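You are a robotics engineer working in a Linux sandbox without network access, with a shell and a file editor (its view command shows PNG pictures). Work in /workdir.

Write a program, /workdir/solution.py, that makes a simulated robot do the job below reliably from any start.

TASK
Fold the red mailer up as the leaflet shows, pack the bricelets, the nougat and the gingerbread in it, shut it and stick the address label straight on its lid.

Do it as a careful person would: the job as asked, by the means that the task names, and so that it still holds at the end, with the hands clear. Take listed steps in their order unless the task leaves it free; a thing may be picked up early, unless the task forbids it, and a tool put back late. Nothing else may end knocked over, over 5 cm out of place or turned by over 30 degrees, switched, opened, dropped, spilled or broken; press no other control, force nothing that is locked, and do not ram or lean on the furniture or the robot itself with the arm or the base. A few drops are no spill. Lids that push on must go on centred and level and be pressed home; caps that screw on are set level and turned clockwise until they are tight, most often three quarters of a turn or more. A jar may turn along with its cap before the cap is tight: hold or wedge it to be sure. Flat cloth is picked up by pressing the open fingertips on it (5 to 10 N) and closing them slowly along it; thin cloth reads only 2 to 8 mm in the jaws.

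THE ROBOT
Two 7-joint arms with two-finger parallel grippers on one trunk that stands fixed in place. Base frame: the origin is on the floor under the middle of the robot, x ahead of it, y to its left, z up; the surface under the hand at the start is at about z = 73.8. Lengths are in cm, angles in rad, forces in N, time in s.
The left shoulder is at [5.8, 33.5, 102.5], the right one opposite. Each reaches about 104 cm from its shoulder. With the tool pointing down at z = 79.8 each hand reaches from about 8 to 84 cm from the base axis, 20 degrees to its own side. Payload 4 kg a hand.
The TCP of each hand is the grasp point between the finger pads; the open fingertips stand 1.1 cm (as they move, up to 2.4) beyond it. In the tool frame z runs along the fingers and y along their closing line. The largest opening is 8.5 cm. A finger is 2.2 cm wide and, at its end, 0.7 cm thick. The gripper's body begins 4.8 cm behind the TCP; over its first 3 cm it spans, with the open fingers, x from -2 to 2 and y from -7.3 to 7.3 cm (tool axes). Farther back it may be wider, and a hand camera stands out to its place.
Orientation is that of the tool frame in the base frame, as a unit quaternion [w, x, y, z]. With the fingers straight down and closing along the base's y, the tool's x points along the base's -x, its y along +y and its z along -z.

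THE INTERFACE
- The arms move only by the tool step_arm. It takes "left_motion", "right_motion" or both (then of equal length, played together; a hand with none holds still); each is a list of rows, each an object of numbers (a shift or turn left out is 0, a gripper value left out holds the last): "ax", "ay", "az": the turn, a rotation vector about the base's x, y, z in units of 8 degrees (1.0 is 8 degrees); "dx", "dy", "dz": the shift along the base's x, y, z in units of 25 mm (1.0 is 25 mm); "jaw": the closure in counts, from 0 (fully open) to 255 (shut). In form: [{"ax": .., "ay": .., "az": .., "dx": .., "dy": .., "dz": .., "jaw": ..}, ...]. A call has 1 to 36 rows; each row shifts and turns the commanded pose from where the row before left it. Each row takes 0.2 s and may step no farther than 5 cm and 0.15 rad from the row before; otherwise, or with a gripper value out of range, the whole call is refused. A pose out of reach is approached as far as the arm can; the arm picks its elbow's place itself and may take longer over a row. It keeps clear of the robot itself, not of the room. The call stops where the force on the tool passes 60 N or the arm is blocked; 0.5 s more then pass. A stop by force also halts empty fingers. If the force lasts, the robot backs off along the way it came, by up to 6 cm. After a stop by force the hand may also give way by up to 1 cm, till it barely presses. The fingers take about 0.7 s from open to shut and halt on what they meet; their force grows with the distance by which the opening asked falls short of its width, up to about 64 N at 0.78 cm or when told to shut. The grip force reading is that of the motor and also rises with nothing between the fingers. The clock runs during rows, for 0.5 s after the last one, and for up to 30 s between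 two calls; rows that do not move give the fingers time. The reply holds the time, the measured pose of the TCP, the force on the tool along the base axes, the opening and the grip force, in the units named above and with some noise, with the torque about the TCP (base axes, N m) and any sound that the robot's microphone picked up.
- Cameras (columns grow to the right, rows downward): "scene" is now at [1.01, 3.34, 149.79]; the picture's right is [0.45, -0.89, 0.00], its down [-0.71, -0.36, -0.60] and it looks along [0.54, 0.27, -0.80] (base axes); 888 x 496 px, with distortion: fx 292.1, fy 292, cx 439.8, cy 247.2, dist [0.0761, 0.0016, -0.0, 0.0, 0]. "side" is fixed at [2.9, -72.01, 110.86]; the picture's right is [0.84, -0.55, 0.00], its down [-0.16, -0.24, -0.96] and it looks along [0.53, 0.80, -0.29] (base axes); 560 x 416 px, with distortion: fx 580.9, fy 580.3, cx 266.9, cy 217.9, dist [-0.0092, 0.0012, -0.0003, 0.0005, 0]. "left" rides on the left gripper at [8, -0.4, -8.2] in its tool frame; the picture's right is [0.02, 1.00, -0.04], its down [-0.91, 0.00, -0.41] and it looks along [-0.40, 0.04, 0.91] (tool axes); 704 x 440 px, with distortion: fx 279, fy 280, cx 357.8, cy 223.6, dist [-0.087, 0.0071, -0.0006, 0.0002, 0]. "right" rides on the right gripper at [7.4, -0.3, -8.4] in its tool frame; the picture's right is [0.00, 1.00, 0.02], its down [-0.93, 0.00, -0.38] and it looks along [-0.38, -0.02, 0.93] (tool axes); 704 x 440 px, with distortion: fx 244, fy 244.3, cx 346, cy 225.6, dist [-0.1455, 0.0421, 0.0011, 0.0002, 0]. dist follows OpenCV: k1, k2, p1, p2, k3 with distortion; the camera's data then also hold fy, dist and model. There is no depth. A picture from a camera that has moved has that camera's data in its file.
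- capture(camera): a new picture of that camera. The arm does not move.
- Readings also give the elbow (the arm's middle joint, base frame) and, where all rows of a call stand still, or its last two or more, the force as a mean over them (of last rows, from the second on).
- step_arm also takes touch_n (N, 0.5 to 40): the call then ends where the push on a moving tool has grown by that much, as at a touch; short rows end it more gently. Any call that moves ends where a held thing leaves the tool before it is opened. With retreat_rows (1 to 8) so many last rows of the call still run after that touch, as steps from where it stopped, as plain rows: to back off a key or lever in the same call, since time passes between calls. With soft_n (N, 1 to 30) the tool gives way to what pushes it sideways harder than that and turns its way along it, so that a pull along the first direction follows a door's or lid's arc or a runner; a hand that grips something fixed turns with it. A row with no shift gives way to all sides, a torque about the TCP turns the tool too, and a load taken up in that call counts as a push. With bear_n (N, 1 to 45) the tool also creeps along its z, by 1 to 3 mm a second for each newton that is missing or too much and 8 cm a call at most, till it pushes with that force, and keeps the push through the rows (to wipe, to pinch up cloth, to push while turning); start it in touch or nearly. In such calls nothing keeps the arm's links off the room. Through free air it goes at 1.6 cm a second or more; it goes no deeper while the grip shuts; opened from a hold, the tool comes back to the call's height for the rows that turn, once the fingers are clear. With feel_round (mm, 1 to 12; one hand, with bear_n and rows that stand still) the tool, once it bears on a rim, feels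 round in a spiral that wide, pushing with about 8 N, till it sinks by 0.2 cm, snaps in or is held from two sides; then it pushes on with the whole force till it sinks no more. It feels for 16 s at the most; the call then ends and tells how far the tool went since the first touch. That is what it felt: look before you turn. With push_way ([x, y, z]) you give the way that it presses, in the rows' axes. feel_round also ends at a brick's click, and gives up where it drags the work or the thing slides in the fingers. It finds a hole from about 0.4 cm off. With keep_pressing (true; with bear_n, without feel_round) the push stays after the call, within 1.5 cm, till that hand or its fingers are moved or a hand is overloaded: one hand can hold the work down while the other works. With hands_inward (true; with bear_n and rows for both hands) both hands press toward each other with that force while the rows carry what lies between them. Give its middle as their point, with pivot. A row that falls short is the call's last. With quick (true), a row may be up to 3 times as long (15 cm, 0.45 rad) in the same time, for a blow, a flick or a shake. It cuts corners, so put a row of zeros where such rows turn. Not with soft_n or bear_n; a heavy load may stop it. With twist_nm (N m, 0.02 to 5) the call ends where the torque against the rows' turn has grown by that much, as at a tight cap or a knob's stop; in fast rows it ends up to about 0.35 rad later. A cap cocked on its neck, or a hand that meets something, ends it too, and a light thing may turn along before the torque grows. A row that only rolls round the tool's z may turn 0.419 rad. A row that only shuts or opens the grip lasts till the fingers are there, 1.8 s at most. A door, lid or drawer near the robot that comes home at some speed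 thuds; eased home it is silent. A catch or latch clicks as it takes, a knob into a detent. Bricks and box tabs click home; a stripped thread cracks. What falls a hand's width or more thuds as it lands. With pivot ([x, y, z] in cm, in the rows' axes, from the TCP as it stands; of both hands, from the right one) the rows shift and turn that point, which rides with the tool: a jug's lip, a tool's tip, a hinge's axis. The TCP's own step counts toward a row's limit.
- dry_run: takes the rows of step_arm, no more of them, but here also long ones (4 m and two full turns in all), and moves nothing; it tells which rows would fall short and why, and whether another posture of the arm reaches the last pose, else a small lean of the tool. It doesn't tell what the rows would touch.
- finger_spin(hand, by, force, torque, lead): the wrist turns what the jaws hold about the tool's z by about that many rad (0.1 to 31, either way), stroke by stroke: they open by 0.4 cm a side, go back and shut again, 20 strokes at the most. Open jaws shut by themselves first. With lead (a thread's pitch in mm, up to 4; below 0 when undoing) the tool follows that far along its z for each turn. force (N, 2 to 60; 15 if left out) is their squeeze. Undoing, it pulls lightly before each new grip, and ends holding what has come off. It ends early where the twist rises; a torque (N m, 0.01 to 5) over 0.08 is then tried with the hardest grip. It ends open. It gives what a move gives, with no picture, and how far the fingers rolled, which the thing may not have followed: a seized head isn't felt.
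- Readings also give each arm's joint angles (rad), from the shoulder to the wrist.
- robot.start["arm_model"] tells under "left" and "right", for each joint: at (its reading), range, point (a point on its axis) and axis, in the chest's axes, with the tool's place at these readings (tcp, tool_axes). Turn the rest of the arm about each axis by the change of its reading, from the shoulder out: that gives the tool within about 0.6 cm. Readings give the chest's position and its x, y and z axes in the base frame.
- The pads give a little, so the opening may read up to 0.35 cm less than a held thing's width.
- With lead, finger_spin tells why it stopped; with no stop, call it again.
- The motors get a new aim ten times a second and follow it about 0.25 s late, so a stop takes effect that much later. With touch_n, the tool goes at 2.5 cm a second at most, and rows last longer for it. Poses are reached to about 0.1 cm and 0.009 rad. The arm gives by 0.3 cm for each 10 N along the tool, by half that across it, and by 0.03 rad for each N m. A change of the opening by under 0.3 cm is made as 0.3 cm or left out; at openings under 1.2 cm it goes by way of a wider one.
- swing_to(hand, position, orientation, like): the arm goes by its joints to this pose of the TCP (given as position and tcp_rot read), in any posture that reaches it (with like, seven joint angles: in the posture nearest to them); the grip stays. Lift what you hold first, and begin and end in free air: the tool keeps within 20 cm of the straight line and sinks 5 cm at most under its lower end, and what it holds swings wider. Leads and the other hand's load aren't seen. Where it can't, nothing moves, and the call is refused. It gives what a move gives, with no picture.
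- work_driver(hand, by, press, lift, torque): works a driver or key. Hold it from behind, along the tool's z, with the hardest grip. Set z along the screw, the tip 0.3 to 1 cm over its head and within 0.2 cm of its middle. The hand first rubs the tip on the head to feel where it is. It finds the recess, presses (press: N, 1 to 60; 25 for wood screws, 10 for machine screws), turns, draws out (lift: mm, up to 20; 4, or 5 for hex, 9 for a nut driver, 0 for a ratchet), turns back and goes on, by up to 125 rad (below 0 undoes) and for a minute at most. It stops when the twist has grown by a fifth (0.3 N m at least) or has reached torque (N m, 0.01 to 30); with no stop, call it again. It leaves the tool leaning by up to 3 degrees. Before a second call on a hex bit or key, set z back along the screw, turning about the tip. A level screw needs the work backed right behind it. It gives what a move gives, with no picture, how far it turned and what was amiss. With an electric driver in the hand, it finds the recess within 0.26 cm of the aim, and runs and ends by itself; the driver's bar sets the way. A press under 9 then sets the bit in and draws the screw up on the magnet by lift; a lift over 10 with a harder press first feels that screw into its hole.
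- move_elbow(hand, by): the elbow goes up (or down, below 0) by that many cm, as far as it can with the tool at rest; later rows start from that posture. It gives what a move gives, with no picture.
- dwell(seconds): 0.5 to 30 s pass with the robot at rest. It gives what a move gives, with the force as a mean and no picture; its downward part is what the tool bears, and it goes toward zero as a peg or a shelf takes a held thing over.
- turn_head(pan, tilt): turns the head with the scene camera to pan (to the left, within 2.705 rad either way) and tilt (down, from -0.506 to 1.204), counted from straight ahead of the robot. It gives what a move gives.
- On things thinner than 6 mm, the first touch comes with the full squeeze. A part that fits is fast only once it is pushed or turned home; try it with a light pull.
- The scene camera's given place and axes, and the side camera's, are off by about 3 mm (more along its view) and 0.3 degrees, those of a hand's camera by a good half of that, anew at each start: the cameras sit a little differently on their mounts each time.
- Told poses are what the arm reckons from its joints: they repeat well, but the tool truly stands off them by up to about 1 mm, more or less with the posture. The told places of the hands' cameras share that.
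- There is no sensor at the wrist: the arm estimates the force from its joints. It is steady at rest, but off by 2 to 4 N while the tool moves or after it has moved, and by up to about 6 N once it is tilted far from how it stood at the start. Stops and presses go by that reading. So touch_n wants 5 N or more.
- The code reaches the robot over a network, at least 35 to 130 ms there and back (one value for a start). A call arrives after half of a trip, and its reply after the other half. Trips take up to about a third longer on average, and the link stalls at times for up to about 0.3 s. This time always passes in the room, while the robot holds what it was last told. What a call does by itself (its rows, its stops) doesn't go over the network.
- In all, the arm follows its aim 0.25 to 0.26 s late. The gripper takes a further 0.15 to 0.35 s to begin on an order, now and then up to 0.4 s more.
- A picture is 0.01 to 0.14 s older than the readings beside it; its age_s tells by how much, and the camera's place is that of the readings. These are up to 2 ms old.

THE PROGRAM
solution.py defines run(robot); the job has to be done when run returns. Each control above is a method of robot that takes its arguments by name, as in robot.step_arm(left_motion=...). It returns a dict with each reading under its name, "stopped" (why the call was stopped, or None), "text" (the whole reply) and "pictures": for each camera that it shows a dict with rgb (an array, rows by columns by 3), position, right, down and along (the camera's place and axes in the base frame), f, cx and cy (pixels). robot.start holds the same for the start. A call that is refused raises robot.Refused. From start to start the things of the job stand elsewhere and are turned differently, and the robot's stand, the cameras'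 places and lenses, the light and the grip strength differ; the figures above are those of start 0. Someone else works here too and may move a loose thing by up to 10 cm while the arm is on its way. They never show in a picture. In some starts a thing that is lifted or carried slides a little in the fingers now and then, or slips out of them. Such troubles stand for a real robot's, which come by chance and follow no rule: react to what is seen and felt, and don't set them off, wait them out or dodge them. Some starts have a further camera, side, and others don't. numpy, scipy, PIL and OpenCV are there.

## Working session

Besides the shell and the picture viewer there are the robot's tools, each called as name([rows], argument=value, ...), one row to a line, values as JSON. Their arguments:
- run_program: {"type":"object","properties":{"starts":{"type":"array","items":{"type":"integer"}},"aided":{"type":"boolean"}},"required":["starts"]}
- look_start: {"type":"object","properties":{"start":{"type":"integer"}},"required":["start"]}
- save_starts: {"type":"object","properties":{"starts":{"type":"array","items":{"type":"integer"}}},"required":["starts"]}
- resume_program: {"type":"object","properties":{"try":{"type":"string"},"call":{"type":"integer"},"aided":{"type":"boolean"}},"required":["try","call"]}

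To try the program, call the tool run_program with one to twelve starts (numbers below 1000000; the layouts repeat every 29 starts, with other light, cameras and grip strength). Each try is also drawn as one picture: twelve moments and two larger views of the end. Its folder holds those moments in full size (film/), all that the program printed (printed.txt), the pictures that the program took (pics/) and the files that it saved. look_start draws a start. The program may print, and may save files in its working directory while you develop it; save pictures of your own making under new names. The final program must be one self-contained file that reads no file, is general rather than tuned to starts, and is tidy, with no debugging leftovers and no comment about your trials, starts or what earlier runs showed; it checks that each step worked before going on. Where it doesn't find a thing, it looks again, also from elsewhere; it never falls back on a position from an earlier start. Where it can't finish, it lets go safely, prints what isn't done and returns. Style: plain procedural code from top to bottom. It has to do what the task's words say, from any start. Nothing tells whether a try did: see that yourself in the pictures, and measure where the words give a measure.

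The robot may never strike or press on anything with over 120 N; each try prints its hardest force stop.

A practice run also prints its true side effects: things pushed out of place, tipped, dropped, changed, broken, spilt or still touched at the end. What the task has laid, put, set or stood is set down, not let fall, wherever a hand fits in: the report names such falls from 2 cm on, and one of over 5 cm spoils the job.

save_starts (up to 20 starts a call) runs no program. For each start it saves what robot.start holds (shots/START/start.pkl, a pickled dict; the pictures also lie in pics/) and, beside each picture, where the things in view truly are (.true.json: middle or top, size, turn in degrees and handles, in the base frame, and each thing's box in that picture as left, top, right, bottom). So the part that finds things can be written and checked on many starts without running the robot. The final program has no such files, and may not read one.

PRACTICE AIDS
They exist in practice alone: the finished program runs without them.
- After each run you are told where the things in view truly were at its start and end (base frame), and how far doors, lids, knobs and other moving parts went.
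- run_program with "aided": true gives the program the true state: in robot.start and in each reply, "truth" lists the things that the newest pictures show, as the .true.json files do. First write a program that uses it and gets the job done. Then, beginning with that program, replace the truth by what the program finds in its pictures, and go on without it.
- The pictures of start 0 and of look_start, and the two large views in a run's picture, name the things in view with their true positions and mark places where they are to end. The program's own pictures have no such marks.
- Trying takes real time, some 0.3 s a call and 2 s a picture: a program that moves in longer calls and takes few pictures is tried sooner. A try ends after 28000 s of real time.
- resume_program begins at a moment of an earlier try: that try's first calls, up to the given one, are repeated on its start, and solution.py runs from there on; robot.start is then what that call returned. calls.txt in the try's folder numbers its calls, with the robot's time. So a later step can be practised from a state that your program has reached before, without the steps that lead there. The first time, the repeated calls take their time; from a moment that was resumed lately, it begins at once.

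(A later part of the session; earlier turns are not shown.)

```bash
cd /workdir && cat src/e_cartons.py src/y_run.py src/z_dev.py; cat dev/mk
```

```text
# ---------------------------------------------------------------- the cartons

def over_carton(carton, height, opening, back=0.0):
    """The right hand with its jaws across a carton and its fingertips at that height over the table."""
    yaw = wrap(carton["yaw"], 180)
    tool = frame(-UP, (cos(yaw), sin(yaw), 0))
    tcp = vec(carton["x"], carton["y"], state.table + height + finger_length(min(carton["width"], opening)))
    return tcp - back * tool[:, 0], tool, opening


def holding():
    return grip_force(RIGHT) > 0.5


def find_again(name):
    go(RIGHT, home(RIGHT))
    state.cartons[name] = look_round(lambda view: spot_carton(name, view), name)


def distance_to_others(name):
    return distance_to([rectangle(carton)[0] for other, carton in state.cartons.items() if other != name])


def push_clear(name, distance):
    """Pushes a carton lengthwise off or away from its neighbours."""
    carton, from_mailer = state.cartons[name], distance_to(mailer(state.box))

    def room(way):
        finger = shifted(carton, (-way * (carton["length"] / 2 + 1.8), 0, 0), length=2.2, width=2.7)
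        goal = shifted(carton, (way * 9, 0, 0))
        free = distance(finger) > 0 and on_table(rectangle(goal)[0]).all() and min(from_mailer(finger), from_mailer(goal)) > 2
        return free, distance({**goal, "length": 2.2, "width": carton["width"] + 4})

    way = max(SIDES, key=room)
    first, last = [shifted(carton, (way * (u - carton["length"] / 2), 0, 0)) for u in (-1.8, 7.9)]
    go(RIGHT, over_carton(first, 8, 0), over_carton(first, 3.5, 0))
    if not go(RIGHT, over_carton(first, 0.5, 0), touch_n=8):
        go(RIGHT, over_carton(last, 0.5, 0), step=0.8)
    go(RIGHT, here(RIGHT, (0, 0, 9)))
    find_again(name)


def gauge(name, carton):
    """Nudges a carton to and fro between the jaws: its play there tells its width better than its edges do."""
    opening, offsets = carton["width"] + 0.7, []
    go(RIGHT, here(RIGHT, opening=opening))
    for way in SIDES:
        go(RIGHT, over_carton(shifted(carton, (0, 0.85 * way, 0)), 0.4, opening), step=0.4)
        seen = measure_carton(name, look(RIGHT)[0], shifted(carton, (0, 0.5 * way, 0)))
        offsets.append(local(seen, pose(RIGHT)[0])[1])
    play = np.clip(offsets[1] - offsets[0], 0.55, 0.9)
    state.widths[name] = max(gap(RIGHT) - play, state.widths.get(name, 0))
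    return shifted(carton, (0, 0.85 - play / 2, 0), width=state.widths[name])


def squeeze(carton):
    """Shuts the jaws just enough to hold a soft carton, in one short step from rest."""
    for opening in carton["width"] - vec(0.32, 0.54, 0.76):
        go(RIGHT, over_carton(carton, 0.4, opening + 0.5))
        go(RIGHT, here(RIGHT, opening=opening))
        if grip_force(RIGHT) > 1.2:
            break
    return opening


def pick(name):
    """Takes a carton gently by its long sides and lifts it a little."""
    for _ in range(7):
        carton = state.cartons[name]
        go(RIGHT, over_carton(carton, 11, OPEN, 6))
        seen = spot_carton(name, look(RIGHT)[0])
        if seen["fit"] < 0.6:
            find_again(name)
            continue
        state.cartons[name] = seen
        if apart(seen, carton) > 2:
            continue
        opening, distance = seen["width"] + 1.4, distance_to_others(name)
        if distance({**seen, "length": 2.2, "width": opening + 2}) == 0:
            push_clear(name, distance)
            continue
        go(RIGHT, over_carton(seen, 3.5, opening))
        again = measure_carton(name, look(RIGHT)[0], seen)
        if again["fit"] > 0.4 and apart(again, seen) < 0.7 and not go(RIGHT, over_carton(seen, 0.4, opening), touch_n=8):
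            seen = gauge(name, seen)
            go(RIGHT, over_carton(seen, 3, squeeze(seen)), step=1.5)
            if holding():
                return seen
        go(RIGHT, here(RIGHT, opening=opening))
        go(RIGHT, here(RIGHT, (0, 0, 9)))
    raise Trouble(f"the {name} could not be picked up")


def set_aside(name, spot):
    spot = {**spot, "width": pick(name)["width"]}
    grip = state.aim[RIGHT][2]
    go(RIGHT, over_carton(spot, 3, grip), step=2.5)
    if holding():
        go(RIGHT, over_carton(spot, 0.5, grip), touch_n=10)
    go(RIGHT, here(RIGHT, opening=spot["width"] + 1.4))
    go(RIGHT, here(RIGHT, (0, 0, 6)))
    find_again(name)


def lay_in(width, height):
    """Carries the held carton over the side wall and sets it down in the box, with the knuckles clear of the front wall."""
    tool, grip = down(-90, 0, -0.09), state.aim[RIGHT][2]
    for point in ((18, -2, 9.5), (0, -2, 9.5), (0, -0.3, 7)):
        if holding():
            go(RIGHT, at(point, tool, grip))
    if holding():
        for v in vec(0, 0.4, 0.8) + (0.7 if height < 2 else 0.2):
            go(RIGHT, at((0, v, 5.5), tool, grip))
            if not go(RIGHT, at((0, v, height), tool, grip), touch_n=12) or fingertips(RIGHT)[2] < height + 0.7:
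                break
        go(RIGHT, here(RIGHT, opening=width + 0.6))
    opening = state.aim[RIGHT][2]
    if fingertips(RIGHT)[0] < 9:
        go(RIGHT, at((0, 0.3, 6.5), tool, opening), at((0, -0.5, 8), tool, opening), at((0, -2, 12), tool, opening), step=2)
    go(RIGHT, at((6, -2, 12), tool, OPEN))


def inside(name, top):
    """Whether the right hand's camera sees a carton's colour in the box."""
    view = look(RIGHT)[0]
    colour = COLOURS[name](view) if name in COLOURS else -red(view)
    grid = np.stack(np.meshgrid(span(-7, 7, 0.25), span(-4, 4, 0.25), [top]), -1)
    return (seen_at(view, colour, placed(state.box, grid)) > 0).mean() > 0.04


def pack(name):
    """Lays a carton on the pile in the middle of the box, where the wings and the tuck pass it."""
    height = max(CARD + CARTON_HEIGHT * (len(CARTONS) - len(state.cartons)) + 0.9, 1.4)
    for _ in range(5):
        width = pick(name)["width"]
        u, v, _ = fingertips(RIGHT)
        go(RIGHT, here(RIGHT, (max(0, 29 - u) * (v > 0), 0, 0)), at((27, -2, 3.5), down(-90), state.aim[RIGHT][2]))
        locate(OPEN_BOX)
        lay_in(width, height)
        packed = inside(name, height + 0.7)
        go(RIGHT, here(RIGHT, (20, 0, 0)))
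        if not packed:
            find_again(name)
        if packed or apart(state.cartons[name], state.box) < 7:
            del state.cartons[name]
            return
    raise Trouble(f"the {name} kept slipping")


# ---------------------------------------------------------------- the job

def let_go():
    """Opens both hands and lifts them clear."""
    for side in SIDES:
        try:
            state.aim[side] = (*pose(side), gap(side))
            go(side, here(side, opening=min(gap(side) + 2, OPEN)))
            go(side, here(side, (0, 0, max(3, state.table + 22 - pose(side)[0][2]))), step=2)
        except (Trouble, state.robot.Refused) as trouble:
            print(f"The {HAND[side]} hand could not be lifted clear: {trouble}")


def run(robot):
    state.robot, state.readings, state.mounts, state.aim, state.widths = robot, dict(robot.start), {}, {}, {}
    state.table, state.origin, state.axes, state.clicks = 73.8, np.zeros(3), np.eye(3), 0
    steps = [
        ("find the things", survey),
        ("make room", make_room),
        ("raise the front wall", raise_front),
        ("raise the back wall", crease_back),
        ("set the back wall upright", set_back),
        ("build the first side", first_side),
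        ("build the second side", second_side),
        ("pack the bricelets", pack, "bricelets"),
        ("pack the nougat", pack, "nougat"),
        ("pack the gingerbread", pack, "gingerbread"),
        ("fold the wings", fold_wings),
        ("fold the tuck", fold_tuck),
        ("shut the lid", shut_lid),
        ("take the label", take_label),
        ("stick the label on", lay_label),
    ]
    for number, (_, step, *arguments) in enumerate(steps):
        try:
            step(*arguments)
        except (Trouble, robot.Refused) as trouble:
            let_go()
            print(f"Stopped: {trouble}. Not done: " + ", ".join(entry[0] for entry in steps[number:]) + ".")
            return
    print("The mailer is folded, packed, shut and labelled.")


# ================================================================ development wrapper (not part of the final file)
import sys as _sys, pickle as _pk, base64 as _b64, traceback as _tb, zlib as _z
_D = dict(n=0, T={}, step=0, sph={})
np.set_printoptions(precision=2, suppress=True, linewidth=200)
def _log(*a):
    with open('log.txt', 'a') as f: print(*a, file=f)
def _short(n): return ''.join(w[0] for w in n.split()) if ' ' in n else n
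def _v(a, k=1): return '(' + ' '.join(f'{x:.{k}f}' for x in a) + ')'
class _Proxy:
    def __init__(s, r): s.r = r; s.start = r.start; s.Refused = r.Refused
    def __getattr__(s, name):
        def call(**kw):
            f = _sys._getframe(1)
            while f.f_code.co_name in ('move', 'go', 'wait', 'swing', 'look', '<listcomp>', '<lambda>'): f = f.f_back
            _D['n'] += 1
            try: r = getattr(s.r, name)(**kw)
            except Exception as e: _log('!REFUSED', name, f.f_code.co_name, f.f_lineno, e); raise
            for t in r.get('truth', []) or []: _D['T'][t['name'].replace('red mailer ', '')] = dict(t, n=_D['n'])
            if name == 'capture':
                _D['sph'][_D['n']] = robot_spheres(); _pk.dump(_D['sph'], open('spheres.pkl', 'wb')); return r
            state.readings.update(r); _D['moved'] = _D['n']
            hs = [k for k in SIDES if HAND[k] + '_motion' in kw or kw.get('hand') == HAND[k]] or SIDES
            _log(f"#{_D['n']} {f.f_code.co_name}:{f.f_lineno}", *[f"{HAND[k][0].upper()}{_v(fingertips(k))} g{gap(k):.2f}/{r[HAND[k]+'_grip_force']:.1f} F{_v(state.axes.T @ r[HAND[k]+'_contact_force'], 0)}" for k in hs], _truth(_D['n']))
            with open('joints.txt', 'a') as o: print(_D['n'], f.f_code.co_name, *r['left_joint angles'], *r['right_joint angles'], file=o)
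            if r['stopped']: _log('!STOP', r['stopped'][:100])
            for l in r['text'].split('\n'):
                if l != 'taken' and not l.startswith(('t:', 'left_', 'right_', 'chest', 'head pan', 'stopped in row')) and 'joints allow' not in l:
                    _log('!TEXT', l[:250], *([r['left_joint angles'], r['right_joint angles']] if 'reach' in l else []))
            return r
        return call
def _truth(since):
    m = _D['T'].get('red mailer')
    if not m or m['n'] < since: return ''
    return f"| {_v(state.axes.T @ (vec(*m['centre']) - state.origin))} {wrap(m['yaw'] - bearing(state.axes[:, 0])):.0f} t{m['tilt']} " + ' '.join(f"{_short(n)}={t['now']:.0f}" for n, t in sorted(_D['T'].items()) if 'now' in t and abs(t['now']) > 1.5 and t['n'] >= since)
def _show(p, keys=None): return ' '.join(f"{k if isinstance(k, str) else k[0] + str(k[1])}={p[k]:.{2 if k in ('x','y','z','fit','width') else 1}f}" for k in (keys or p) if k in p and (keys or p[k]))
def _wrap(name, after):
    f = globals()[name]
    def g(*a, **k):
        r = f(*a, **k); after(r, *a, **k); return r
    globals()[name] = g
def _thing(n, p, off=0):
    t = _D['T'].get(n)
    return f"| err {_v(placed(p, (0, off, 0)) - t['centre'])} {wrap(p['yaw'] - t['yaw'], 180):.1f} {t['size']} t{t['tilt']}" if t and t['n'] > _D.get('moved', 0) else ''
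_wrap('locate', lambda r, creases=None, *a, **k: _log('=box', _show(state.box, ['x', 'y', 'yaw', *(creases or {}), 'fit']), _truth(_D.get('moved', 0))))
_wrap('measure_carton', lambda r, n, *a: _log('=' + n, _show(r), _thing(n, r)))
_wrap('measure_label', lambda r, *a, **k: _log('=label', _show(r), _thing('address label', r, BAND / 2)))
_wrap('find_edge', lambda r, *a: _log('=edge', _show(r)))
_wrap('calibrate', lambda r: _log('=cal', _show(state.box, ['x', 'y', 'z', 'yaw', 'fit']), (_D['T'].get('red mailer') or {}).get('centre')))
_wrap('choose_places', lambda r: _log('=places', _show(state.overhang), _show(state.bench)))
_wrap('match_outline', lambda r, v, c, sh, *a: r['fit'] <= 0.6 and sh is mailer and _log('!lowfit', _show(r)))
def _step(name):
    f = globals()[name]
    def g(*a):
        if _sys._getframe(1).f_code.co_name != 'run': return f(*a)
        i = _D['step']; _D['step'] += 1
        if i < _FROM or i > _TO: return
        if i == _FROM and _STATE:
            d = _pk.loads(_z.decompress(_b64.b64decode(_STATE))); _D['n'] = d.pop('n'); d['readings'].update(state.readings); vars(state).update(d)
        d = {k: v for k, v in vars(state).items() if k != 'robot'}; d['readings'] = {k: v for k, v in d['readings'].items() if k not in ('pictures', 'truth')}
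        _pk.dump(dict(d, n=_D['n']), open(f'state{i}.pkl', 'wb'))
        _log(f"STEP {i} {name} {a} call {_D['n']} t {state.readings['t']}", state.readings['left_joint angles'], state.readings['right_joint angles'])
        try: f(*a)
        except Exception: _log('!FAIL', _tb.format_exc()[-700:]); raise
    globals()[name] = g
for _n in _STEPS: _step(_n)
_run = run
def run(robot):
    _run(_Proxy(robot))
#!/usr/bin/env python3
"""dev/mk [final | TO | TRY FROM [TO]] : builds solution.py"""
import sys,glob,re,base64,zlib,pickle
a=sys.argv[1:]; s=''.join(open(f).read() for f in sorted(glob.glob('/workdir/src/[a-y]_*.py')) if not(a==['final'] and '/x_' in f))
if a!=['final']:
    st,fr,to=None,0,99
    if len(a)==1: to=int(a[0])
    elif a:
        fr=int(a[1]); to=int(a[2]) if len(a)>2 else 99; d=glob.glob(f'/workdir/runs/{a[0]}')[0]; b=open(f'{d}/state{fr}.pkl','rb').read(); st=base64.b64encode(zlib.compress(b)); print('resume',d.split('/')[-1],'call',pickle.loads(b)['n'])
    names=list(dict.fromkeys(re.findall(r'^        \("[^"]+", (\w+)',open('/workdir/src/y_run.py').read(),re.M)))
    s+=f'\n_STATE={st!r}\n_FROM,_TO,_STEPS={fr},{to},{names}\n'+open('/workdir/src/z_dev.py').read()
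open('/workdir/solution.py','w').write(s); compile(s,'solution.py','exec')
```

```bash
cd /workdir && cat src/f_fold.py
```

```text
# ---------------------------------------------------------------- front and back walls

OPEN_BOX = {"back": 4, "lid": 5, "tuck": 3}


def pinching(side):
    return 0.08 < gap(side) < 0.5


def slide_blank():
    """Pushes the flat blank by its edges, with the fingertips' narrow sides, until it lies square over the table's edge."""
    def pushing(places, height, away):
        paths = {side: [] for side in SIDES}
        for place in places:
            work_at(place)
            for side, (point, outward) in spots.items():
                paths[side].append(at(point + (1.1 + away) * outward + height * UP, down(-90 * outward[0], -0.07 * outward[0])))
        return paths

    for _ in range(8):
        goal, spots = next_push(state.box)
        if goal is None:
            return
        way = way_to(goal, state.box)
        move(pushing(way[:1], 9, 0.8))
        move(pushing(way[:1], 1, 0.8))
        if locate() < 0.6:
            move(pushing(way[:1], -0.25, 0.8), step=0.5)
            move(pushing(way, -0.25, -0.15), step=0.4)
            move(pushing(way[-1:], 0.3, 0.6), step=0.5)
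        move({side: [here(side, (0, 0, 9))] for side in SIDES})
        locate(others=[{}] + way[2::2])
    raise Trouble("the blank does not follow the hands")


def press_floor():
    """Slides the blank over the table's edge and sets the nearer hand's open fingertips firmly on its floor."""
    locate()
    for _ in range(3):
        slide_blank()
        side = LEFT if state.box["y"] > 0 else RIGHT
        go(side, *[at((side * 3.8, 2.5, z), down(0), OPEN) for z in (8, 0.6)])
        if locate() < 0.7:
            press(side, 18)
            return side
        go(side, here(side, (0, 0, 8)))
    raise Trouble("the blank does not stay in place")


def wall_grip(side):
    return down(-side * 90, side * 0.45)


def pinch_front(side, opening, lead):
    """Takes the front wall from above and stands it upright; it may lean outward by the lead."""
    tool = wall_grip(side)
    go(side, at((side * 7.5, -5.85 - lead, 9.5), tool, opening), at((side * 5, -5.85 - lead, 4.3), tool, opening))
    for first in (opening, 2, 2):
        go(side, *[at((side * 5, -5.85 - lead * g / opening, 4.3), tool, g) for g in span(first, 0, 1)])
        wait(0.5)
        if pinching(side) and np.linalg.norm(force(side)) < 9:
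            state.box["front"] = 90
            return True
    leave_front(side)
    return False


def leave_front(side):
    go(side, here(side, opening=4))
    go(side, here(side, (side * 3, 0, 8)))


def hook_front(side, angle):
    """Gets a fingertip under the front wall at that angle, creases the wall past upright and takes hold of it."""
    tool, u = down(180, side * 0.1, -0.35), side * 6
    below = [at((u, -13.6, -2.9), tool), at((u, -13, -3.1), tool)] if angle == 0 else []
    arc = [(a, np.interp(a, [0, 30], [6.1, 5.6])) for a in span(angle, 128, 6)]
    go(side, at((u + side * 12, -8, 14), tool), at((u + side * 5, -14, 9), tool), at((u, -15.2, 2), tool), *below)
    go(side, *[at((u, -6.89 - r * cos(a) - 0.1 * sin(a), r * sin(a) - 0.36), tool) for a, r in arc], step=1)
    go(side, at((u, -11, 4.5), tool), at((u, -12, 9.5), tool))
    return pinch_front(side, OPEN, 2.15)


def raise_front():
    side = state.holder = -press_floor()
    for _ in range(3):
        if hook_front(side, 0):
            return
        locate({"front": 20}, SIDES, ({"front": 0}, {"front": 60}))
    raise Trouble("the front wall did not come up")


def crease_back():
    """Swings the floor over the pinned lid, far enough for the back wall to stay up, and slides the box to its place."""
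    side = state.holder

    def swung(angle, radius=11.8):
        wall = np.interp(angle, [90, 150], [90, 115])
        point = (side * 5, 5.85 - radius * cos(angle) - 4.2 * cos(wall), 0.1 + radius * sin(angle) + 4.2 * sin(wall))
        return at(point, turn(X, 90 - wall) @ wall_grip(side))

    go(-side, here(-side, (0, 0, 3)))
    pull = np.clip(state.overhang["x"] - 41, 0, 8)
    state.box.update(zip("xyz", placed(state.overhang, (0, -pull, 0))), yaw=state.overhang["yaw"])
    work_at(state.box)
    go(side, swung(0, 11.7), step=1)
    pin = down(side * 90, -side * 0.55, -0.15)
    go(-side, at((-side * 6, 29, 4), pin), at((-side * 6, 29, 1), pin))
    press(-side, 22)
    go(side, *[swung(a) for a in span(0, 150, 6)])
    go(side, *[swung(a) for a in span(150, 90, 8)])
    go(-side, here(-side, (0, 0, 3)), at((-side * 18, 24, 14), pin), at((-side * 30, 16, 22), down(180)))
    go(side, *[swung(a, np.interp(a, [0, 20], [11.7, 12])) for a in span(90, 0, 6)])
    creases = {"back": 12, "lid": 5, "tuck": 3}
    locate(creases, others=({"back": 56}, {"back": 20}))
    if not pinching(side) or state.box["back"] < 40:
        raise Trouble("the back wall did not stay up")
    work_at(state.bench)
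    go(side, swung(0, 11.7), step=1)
    state.box.update(state.bench)
    locate(creases)


def set_back():
    """Presses the back wall nearly flat onto the floor, so that it springs back no farther than upright."""
    side = state.holder

    def pushing(angle):
        radius = np.interp(angle, [60, 90, 120], [13, 12, 6.3])
        lean = np.interp(angle, [125, 145], [0.8, 0.2])
        point = (side * np.interp(angle, [90, 145], [9.5, 4.5]), 6.95 + radius * cos(angle), 0.2 + radius * sin(angle))
        return at(point, down(180, side * lean, 0.2))

    pin, tool = down(180, -side * 0.25), down(180, side * 0.8)
    go(-side, at((-side * 22, 1, 8), pin), at((-side * 20.5, 1, 0.6), pin))
    press(-side, 18)
    leave_front(side)
    go(side, at((side * 21, -3, 13), tool), at((side * 21, 17, 9), tool), pushing(state.box["back"] - 17))
    go(side, *[pushing(a) for a in span(state.box["back"] - 17, 161, 6)], step=1.5)
    wait(3)
    go(side, *[pushing(a) for a in span(161, 70, 5)], step=1.5)
    go(side, at((side * 21, 11, 12), tool), at((side * 21, -3, 13), tool))
    go(-side, at((-side * 20.5, 1, 3), pin), *[at((-side * 18.5, 1.2, z), down(180), OPEN) for z in (3, 0.6)])
    press(-side, 22)
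    for _ in range(3):
        locate({**OPEN_BOX, "front": 8, "back": 8}, [side], ({"front": 42, "back": 90}, {"front": 42, "back": 60}))
        if hook_front(side, 20):
            return go(-side, here(-side, (0, 0, 8)))
    raise Trouble("the front wall could not be taken again")


# ---------------------------------------------------------------- the double side walls

def fold_ears(side):
    """Sweeps both ears of a side well past square, so that they spring back to about square."""
    def behind(end, angle, tool, height, radius=4.0):
        along, normal = vec(side * cos(angle), -end * sin(angle), 0), vec(side * sin(angle), end * cos(angle), 0)
        finger = 0.1 + 1.1 * abs(normal @ tool[:, 0]) + 0.9 * abs(normal @ tool[:, 1])
        return vec(side * 9.07, end * 5.85, height) + radius * along + finger * normal

    def under_wing(angle):
        return down(180, side * np.interp(angle, [60, 125], [1.2, 0.8]), np.interp(angle, [60, 125], [0, -0.45]))

    tool = under_wing(0)
    start = behind(1, 0, tool, 2.3) + vec(side * 0.5, 2.7, 0)
    go(side, at(start - 8 * tool[:, 2] + 12 * UP, tool), at(start - 5 * tool[:, 2], tool), at(start, tool))
    go(side, *[at(behind(1, a, under_wing(a), 2, np.interp(a, [0, 60], [4.5, 4])), under_wing(a))
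               for a in span(0, 162, 12)], step=1)
    wait(2)
    tool = under_wing(150)
    go(side, *[at(behind(1, a, tool, 2), tool) for a in span(162, 75, 12)], at((side * 13, 0, 3), tool), step=1.5)
    tool = down(180, side * 0.35)
    start = behind(-1, -10, tool, 3)
    go(side, at((side * 14, -1, 10), tool), at(start + 7 * UP, tool), at(start, tool))
    go(side, *[at(behind(-1, a, tool, 3), tool) for a in span(0, 162, 12)], step=1)
    wait(2)
    go(side, *[at(behind(-1, a, tool, 3), tool) for a in span(162, 70, 12)], at((side * 14, -3, 10), tool), step=1.5)
    state.box.update({("front ear", side): 88, ("back ear", side): 85})


def stand_back_wall(side):
    """Nudges the back wall upright, or its ear would hold the side wall's top up."""
    tool, pushing = down(180, side * 0.8), down(180, side * 0.8, 0.25)
    aside = at((side * 24, 2, 13), tool)
    go(side, aside)
    for v in (6.4, 5.4, None):
        locate({**OPEN_BOX, "back": 10}, [side])
        if state.box["back"] > 86 or v is None:
            return
        go(side, at((side * 21, 15.5, 12), tool), at((side * 9.5, 15.5, 12), tool))
        go(side, at((side * 9.5, v, 12), pushing), step=1)
        go(side, at((side * 9.5, 10, 12), pushing), step=0.3)
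        go(side, at((side * 21, 12, 13), tool), aside)


def raise_flap(side, first):
    """Tips the box to get a fingertip under the side flap's end, and lifts the flap upright."""
    roll, pivot, lean = (12, 15.5, 20) if first else (14, 9.4, 0)
    tool, pivot, foot = down(180, side * 0.42), vec(-side * pivot, 0, 0), vec(0, -5.85, 0.1)
    rest = state.aim[-side]

    def held(tip, wall):
        tipping, leaning = turn(Y, -side * tip), turn(X, wall)
        tcp = pivot + tipping @ (foot + leaning @ (local(state.box, rest[0]) - foot) - pivot)
        return placed(state.box, tcp), state.axes @ tipping @ leaning @ state.axes.T @ rest[1], 0

    def hook(angle, tip=0, shift=(0, 0, 0)):
        end = pivot + turn(Y, -side * tip) @ (vec(side * (9.3 + 14.55 * cos(angle)), -1.5, 14.55 * sin(angle)) - pivot)
        return at(end + 2.6 * tool[:, 2] + 1.35 * side * np.sign(tool[0, 1]) * tool[:, 1] + shift, tool)

    move({-side: [held(roll, 0)], side: [hook(-3, roll, (side * 1.5, 0, 8))]})
    go(side, hook(-3, roll, (side * 1.5, 0, 0)))
    go(side, hook(-3, roll), step=1)
    parts = span(0, 1, 0.15)
    move({-side: [held(roll * (1 - f), lean * min(1, 3 * f)) for f in parts],
          side: [hook(38 * f, roll * (1 - f)) for f in parts]}, step=1)
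    go(side, *[hook(a) for a in span(38, 88, 4)])
    go(-side, rest)
    locate({("outer", side): 8}, [-side], ({("outer", side): 88}, {("outer", side): 45}, {("outer", side): 0}))
    return state.box["outer", side] > 70


def astride(side, height, opening):
    """The jaws over a side wall, with the outer finger against it."""
    return at((side * 9.5, -1.5, height), down(180), opening, side * np.sign(down(180)[0, 1]))


def roll_in(side):
    """One finger backs the outer wall while the other rolls the inner wall over the ears."""
    tool = down(180, side * 0.42)

    def over(angle, opening):
        radius = np.interp(angle, [0, 90], [4.3, 4.6])
        finger = 0.1 + max(0, 0.7 * cos(angle + 23), 1.35 * cos(angle + 23) - 0.5 * sin(angle + 23))
        u = 9.3 - 0.5 * sin(angle / 2) - radius * sin(angle) + finger * cos(angle)
        z = 7.3 + 0.5 * cos(angle / 2) + radius * cos(angle) + finger * sin(angle)
        return at((side * u, -1.5, z), tool, opening, -side * np.sign(tool[0, 1]))

    go(side, *[over(0, g) for g in span(0, 6.8, 0.5)])
    go(side, *[over(a, 6.8) for a in span(0, 90, 6)])
    go(side, astride(side, 5.2, 4.9), astride(side, 4.5, 4), step=0.15, turn_step=0.04)


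def clamp_side(side):
    """Squeezes the double wall until its tabs have scraped over the floor to their slots, and lets go with a downward drag."""
    go(side, *[astride(side, 4.3, g) for g in span(3.5, 2.1, 0.35)])
    for _ in range(8):
        go(side, astride(side, 2.6, 2), astride(side, 2.6, 1.8))
        go(side, (*astride(side, 2.6, 0.7)[:2], 0))
        for _ in range(3):
            wait(1.5)
            if gap(side) < 0.82:
                go(side, here(side, (0, 0, -0.6)), step=0.3)
                go(side, here(side, opening=0.5))
                return go(side, at((side * 9.1, -1.5, 2.1), down(180), 3))
        go(side, at((side * 9.1, -1.5, 2.6), down(180), 2.5))


def lock_side(side):
    """Presses the double wall's top down until both tabs click home."""
    tool, clicks = down(180), state.clicks
    for _ in range(3):
        clamp_side(side)
        go(side, at((side * 9.1, -1.5, 8.6), tool, 3))
        go(side, at((side * 9, -1.5, 8.2), tool))
        for height in span(7.1, 5.9, 0.3):
            if state.clicks < clicks + 2 and force(side)[2] < 36:
                go(side, at((side * 9, -1.5, height), tool), step=0.3)
        go(side, at((side * 9, -1.5, 9), tool), at((side * 9, -1.5, 10), tool, 5))
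        if state.clicks >= clicks + 2:
            return go(side, at((side * 12, -5, 13), tool, 4), at((side * 22, -5, 14), tool, 4))
        go(side, at((side * 9, -1.5, 4.5), tool, 5))
    raise Trouble("a side wall's tabs did not click home")


def build_side(side, first):
    """Builds one double wall while the other hand holds the front wall."""
    for _ in range(3):
        fold_ears(side)
        stand_back_wall(side)
        if raise_flap(side, first):
            break
        go(side, here(side, (side * 3, -2, 8)))
    else:
        raise Trouble("the side flap did not come up")
    roll_in(side)
    lock_side(side)
    state.box.update({(name, side): 90 for name in ("outer", "top", "inner", "front ear", "back ear")})
    locate(OPEN_BOX, [side])


def first_side():
    build_side(-state.holder, True)


def second_side():
    side = state.holder
    leave_front(side)
    go(side, at((side * 24, -6, 16), down(180)))
    for opening, lead in ((4, 0.35), (6, 1.0), (OPEN, 2.15)):
        state.box["front"] = 86
        locate({**OPEN_BOX, "front": 4}, [-side])
        if pinch_front(-side, opening, lead):
            break
    else:
        raise Trouble("the front wall could not be taken")
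    locate(OPEN_BOX, [side])
    build_side(side, False)
    leave_front(-side)
    move({s: [at((s * 24, -6, 16), down(180)), home(s)] for s in SIDES})
    for s in SIDES:
        swing_home(s)
    state.box["front"] = 89
    locate(OPEN_BOX)
```

```bash
cd /workdir && cat src/g_lid.py src/h_label.py
```

```text
# ---------------------------------------------------------------- the lid

FINGERTIPS = np.array([(i * x, j * y, z) for i in (-1, 1) for j in (-1, 1) for x, y, z in ((1.1, 0.7, 0), (0.7, 1.35, -0.5))])


def lid_end(lean, back=84):
    """The middle of the crease between lid and tuck, with the lid leaning forward from upright."""
    return vec(0, 5.85 + 7.2 * cos(back) - 11.4 * sin(lean), 0.1 + 7.2 * sin(back) + 11.4 * cos(lean))


def on_tuck(side, lean=-2.5, tuck=0.0, opening=0.0, radius=3.6):
    """The jaws over the tuck's end, with the tuck leaning forward from upright."""
    point = lid_end(lean) + vec(side * (2.24 + 0.35 * radius), -radius * sin(tuck), radius * cos(tuck))
    return at(point, turn(X, tuck) @ down(-side * 90, side * 0.35), opening)


def fold_wing(side):
    """One hand steadies the lid by its tuck; the other folds a wing far enough in for it to pass the side wall."""
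    def tool(angle):
        return down(180, side * 0.45, np.interp(angle, [60, 165], [0, -0.4]))

    def behind(angle):
        normal = vec(side * sin(angle), cos(angle), 0)
        finger = 0.1 + np.max(-FINGERTIPS @ tool(angle).T @ normal)
        return at(vec(side * (8.5 + 4.6 * cos(angle)), 6.9 - 4.6 * sin(angle), 13.8) + finger * normal, tool(angle))

    creases = {**OPEN_BOX, ("wing", side): 20}
    move({-side: [at((-side * 20, 0, 26), down(180, -side * 0.35), 5)], side: [at((side * 22, 2, 18), tool(0))]})
    for _ in range(3):
        locate(creases, [side])
        go(-side, on_tuck(-side, opening=5, radius=9), on_tuck(-side, opening=5))
        go(-side, *[on_tuck(-side, opening=g) for g in span(5, 0, 1)])
        wait(0.5)
        if pinching(-side):
            break
        go(-side, on_tuck(-side, opening=5, radius=9))
    else:
        raise Trouble("the tuck could not be taken")
    for farthest in (170, 174, 178):
        go(side, at((side * 19, 10.5, 15), tool(0)), *[behind(a) for a in span(-25, farthest, 12)])
        wait(3)
        go(side, *[behind(a) for a in span(farthest, 80, 10)], at((side * 20, 0, 17), tool(0)))
        locate(creases, [side], ({("wing", side): 95}, {("wing", side): 10}))
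        if state.box["wing", side] > 87:
            return
    raise Trouble("a wing did not stay folded")


def fold_wings():
    side = state.holder
    go(RIGHT, home(RIGHT))
    swing_home(RIGHT)
    fold_wing(side)
    go(-side, on_tuck(-side, opening=4))
    go(-side, on_tuck(-side, opening=4, radius=9), at((-side * 22, 2, 26), down(180, -side * 0.35)))
    fold_wing(-side)


def side_view(side):
    """Where a hand's camera sees the lid from the side."""
    return at((side * 24, 1, 12), down(side * 90, side * 0.4), OPEN)


def fold_tuck():
    """The hand that is still on the tuck turns it down while the other holds the box by its side wall."""
    side, tool = state.holder, down(180, 0, -0.25)
    u = -side * 9.08
    go(-side, at((-side * 16, -4, 14), tool, 3), at((u, -4.5, 10), tool, 3), at((u, -3.6, 5.3), tool, 3))
    go(-side, at((u, -3.6, 5.3), tool))
    go(side, *[on_tuck(side, -2.5 - 17.5 * f, 75 * f) for f in span(0, 1, 0.1)])
    wait(3)
    go(side, *[on_tuck(side, -20 + 16 * f, 75 - 25 * f) for f in span(0, 1, 0.2)])
    go(side, on_tuck(side, -4, 50, 4))
    go(side, on_tuck(side, -4, 50, 4, 9))
    go(-side, at((u, -3.6, 5.3), tool, 3))
    go(-side, at((u, -4.5, 10), tool, 3), at((-side * 22, -3, 12), tool, 3))
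    go(side, at((side * 6, 2, 28), down(-side * 90, side * 0.35), 4), at((side * 26, 0, 28), down(-side * 120), 4))
    swing_home(side)
    move({s: [side_view(s)] for s in SIDES})
    locate({**OPEN_BOX, "tuck": 15}, SIDES, ({"tuck": 54}, {"tuck": 10}))
    if state.box["tuck"] < 35:
        raise Trouble("the tuck did not stay folded")


def tuck_in(side):
    """Jaws astride the lid's end curl the tuck in behind the front wall, while the other hand backs the box."""
    def touching(point, pitch, opening, finger):
        tool = turn(X, pitch) @ down(side * 90, side * 0.4)
        return at(point + vec(side * 1.8, -0.4 * sin(pitch), 0.4 * cos(pitch)), tool, opening, finger * np.sign(tool[1, 1]))

    def spanning(lean, fold, radius, pitch, opening=None, away=0.0):
        tuck = lean + fold
        away += 0.1 + max(0, 0.7 * cos(tuck - pitch), 1.35 * cos(tuck - pitch) - 0.5 * sin(tuck - pitch))
        point = lid_end(lean, 88) + radius * vec(0, -sin(tuck), cos(tuck)) + away * vec(0, cos(tuck), sin(tuck))
        return touching(point, pitch, opening or radius * sin(fold) / cos(lean - pitch) + 0.2, -1)

    def on_lid(lean, pitch, opening):
        point = lid_end(lean, 88) + 3.3 * vec(0, sin(lean), -cos(lean)) + 0.1 * vec(0, cos(lean), sin(lean))
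        return touching(point, pitch, opening, 1)

    lean, fold = np.clip(state.box["back"] + state.box["lid"] - 90, -10, 50), state.box["tuck"]
    backing = down(0, -side * 0.15, 0.1)
    move({side: [at((side * 20, 6, 28), down(side * 90, side * 0.4), OPEN), spanning(lean, 47 - lean, 2.5, 0, OPEN, 5)],
          -side: [at((-side * 24, 8, 14), down(-side * 45), OPEN), at((-side * 24, 12, 12), down(0), OPEN)]})
    go(side, *[spanning(lean + (50 - lean) * f, fold + (66 - fold) * f, 2 + 0.8 * f, 0, OPEN) for f in span(0, 1, 0.1)])
    go(-side, at((-side * 18, 11, 6), backing, OPEN), at((0, 10.5, 5), backing, OPEN))
    go(-side, at((0, 7, 5), backing, OPEN), step=1)
    go(side, *[spanning(50 + 2 * f, 66 + 44 * f, 2.8 + 0.8 * f, 17 * f) for f in span(0, 1, 0.08)])
    go(side, *[spanning(52 + 16 * f, 110 - 6 * f, 3.6 - 0.4 * f, 17 + 10 * f) for f in span(0, 1, 0.2)])
    go(side, on_lid(69, 20, 4.3))
    go(-side, at((0, 11, 8), backing, OPEN), at((-side * 18, 11, 18), backing, OPEN))
    go(side, on_lid(69, 15, 4.6), on_lid(70, 0, 6.5), on_lid(72, 0, OPEN), step=0.5, turn_step=0.06)
    go(side, *[on_lid(a, 0, OPEN) for a in span(72, 93, 2)], touch_n=10)
    go(side, here(side, (side * 3, 0, 9)))


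def shut_lid():
    for _ in range(3):
        tuck_in(state.holder)
        move({side: [side_view(side)] for side in SIDES})
        locate({"front": 3, "back": 3, "lid": 10, "tuck": 10}, SIDES,
               ({"back": 90, "lid": 90, "tuck": 90}, {"back": 88, "lid": 45, "tuck": 60}))
        if state.box["back"] + state.box["lid"] > 172:
            return
    raise Trouble("the lid did not stay shut")


# ---------------------------------------------------------------- the label

LABEL_SPOT = vec(2, -BAND / 2, 7.35)
LABEL_GRIP = vec(-2.8, -3.05, 0)
HOVER = 9.5


def level_tool(heading, pitch=0.0):
    """Tool axes with the jaws one above the other, pointing that far from +v toward +u."""
    return frame((sin(heading) * cos(pitch), cos(heading) * cos(pitch), -sin(pitch)), (cos(heading), -sin(heading), 0))


def peel_label():
    """Pinches the label's overhanging corner, no harder than needed, and peels it off the feeder."""
    swing_home(LEFT)
    state.label = look_round(spot_label, "label")
    work_at({**state.label, "yaw": -90})
    go(LEFT, at((0, 3, 9), down(180), OPEN))
    seen = measure_label(look(LEFT), state.label)
    if seen["fit"] > 0.6:
        state.label = seen
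    go(LEFT, at((-8, -6, 12), down(180), 2))
    work_at(state.label)
    for state.heading in sorted(span(50, 90, 2), key=lambda heading: abs(heading - 70)):
        tool = level_tool(state.heading)
        if leeway(LEFT, at(LABEL_GRIP - 2.5 * tool[:, 2], tool)) > 7:
            break
    swing(LEFT, at(LABEL_GRIP - 6 * tool[:, 2] + 8 * UP, tool, 2))
    go(LEFT, at(LABEL_GRIP - 5 * tool[:, 2], tool, 2))
    go(LEFT, at(LABEL_GRIP, tool, 2), step=1)
    for state.pinch in (0.27, 0.2, 0.13, 0):
        go(LEFT, at(LABEL_GRIP, tool, 1.3))
        go(LEFT, at(LABEL_GRIP, tool, state.pinch))
        if grip_force(LEFT) > 10:
            break
    shifts = (0, 0.1, 1), (0.3, 0.5, 2.5), (0.8, 1, 4), (1.5, 2, 6), (1.5, 2, 9)
    go(LEFT, *[at(LABEL_GRIP + shift, tool, state.pinch) for shift in shifts], step=0.6)


def laying(ahead, height, pitch):
    """The left hand with the label over its place."""
    point = LABEL_GRIP + ahead * level_tool(state.heading)[:, 2] + height * UP
    return at(point, level_tool(state.heading, pitch), state.pinch)


def label_spot(height=0.0):
    return shifted(state.box, LABEL_SPOT + height * UP, length=state.label["length"], width=state.label["width"])


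def take_label():
    """Brings the label over the lid and squares it there by sight."""
    go_home()
    swing_home(RIGHT)
    locate()
    for _ in range(3):
        peel_label()
        aim, goal = label_spot(), label_spot(HOVER - 0.8)
        work_at(aim)
        move({LEFT: [laying(0, HOVER, -4)], RIGHT: [at((-1, 2, HOVER + 8), down(90), OPEN)]})
        for _ in range(3):
            go(LEFT, laying(0, HOVER, -4), step=1)
            wait(1)
            seen = measure_label(look("scene", RIGHT), goal)
            if seen["fit"] < 0.35:
                break
            aim.update({key: aim[key] + goal[key] - seen[key] for key in ("x", "y", "yaw")})
            work_at(aim)
            if abs(goal["yaw"] - seen["yaw"]) < 3 and apart(goal, seen) < 1:
                return
        move({LEFT: [laying(-8, HOVER, 0)], RIGHT: [home(RIGHT)]})
    raise Trouble("the label could not be brought over the lid")


def lay_label():
    """Lays the label down from its far end, pins it with the other hand, and presses it on all over."""
    tool = down(90)
    move({LEFT: [laying(2, 6.5, 11)], RIGHT: [at((8, 3, 13), tool, OPEN)]})
    go(LEFT, laying(2, 5, 11), laying(1, 3.3, 20), laying(0.3, 1.7, 29), step=0.4)
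    go(RIGHT, at((6, 3, 7), tool, 3.5), at((1.5, 1.3, 2.7), tool, 3.5))
    go(RIGHT, at((1.5, 1.3, -0.4), tool, 3.5), step=0.4)
    wait(1)
    go(LEFT, here(LEFT, (0, 0, 0.6), 1.5))
    go(LEFT, here(LEFT, -4 * level_tool(state.heading)[:, 2]), step=0.2)
    go(LEFT, here(LEFT, (-9, 1, 5)))
    for opening in (4.4, 7.2, 1.5):
        for u in (0, -2, -4, 2, 4):
            above, on = [at((u, BAND / 2, z), tool, opening) for z in (1.6, -0.4)]
            go(RIGHT, here(RIGHT, (0, 0, 2)), above, on, on, step=1)
    go(RIGHT, here(RIGHT, (0, 0, 3)), at((-2, 4, 15), tool, OPEN))
    locate()
    seen = measure_label(look("scene", RIGHT), label_spot())
    for side in SIDES:
        swing_home(side)
    if seen["fit"] < 0.5 or abs(seen["yaw"] - state.box["yaw"]) > 8:
        raise Trouble("the label does not lie straight on the lid")
```

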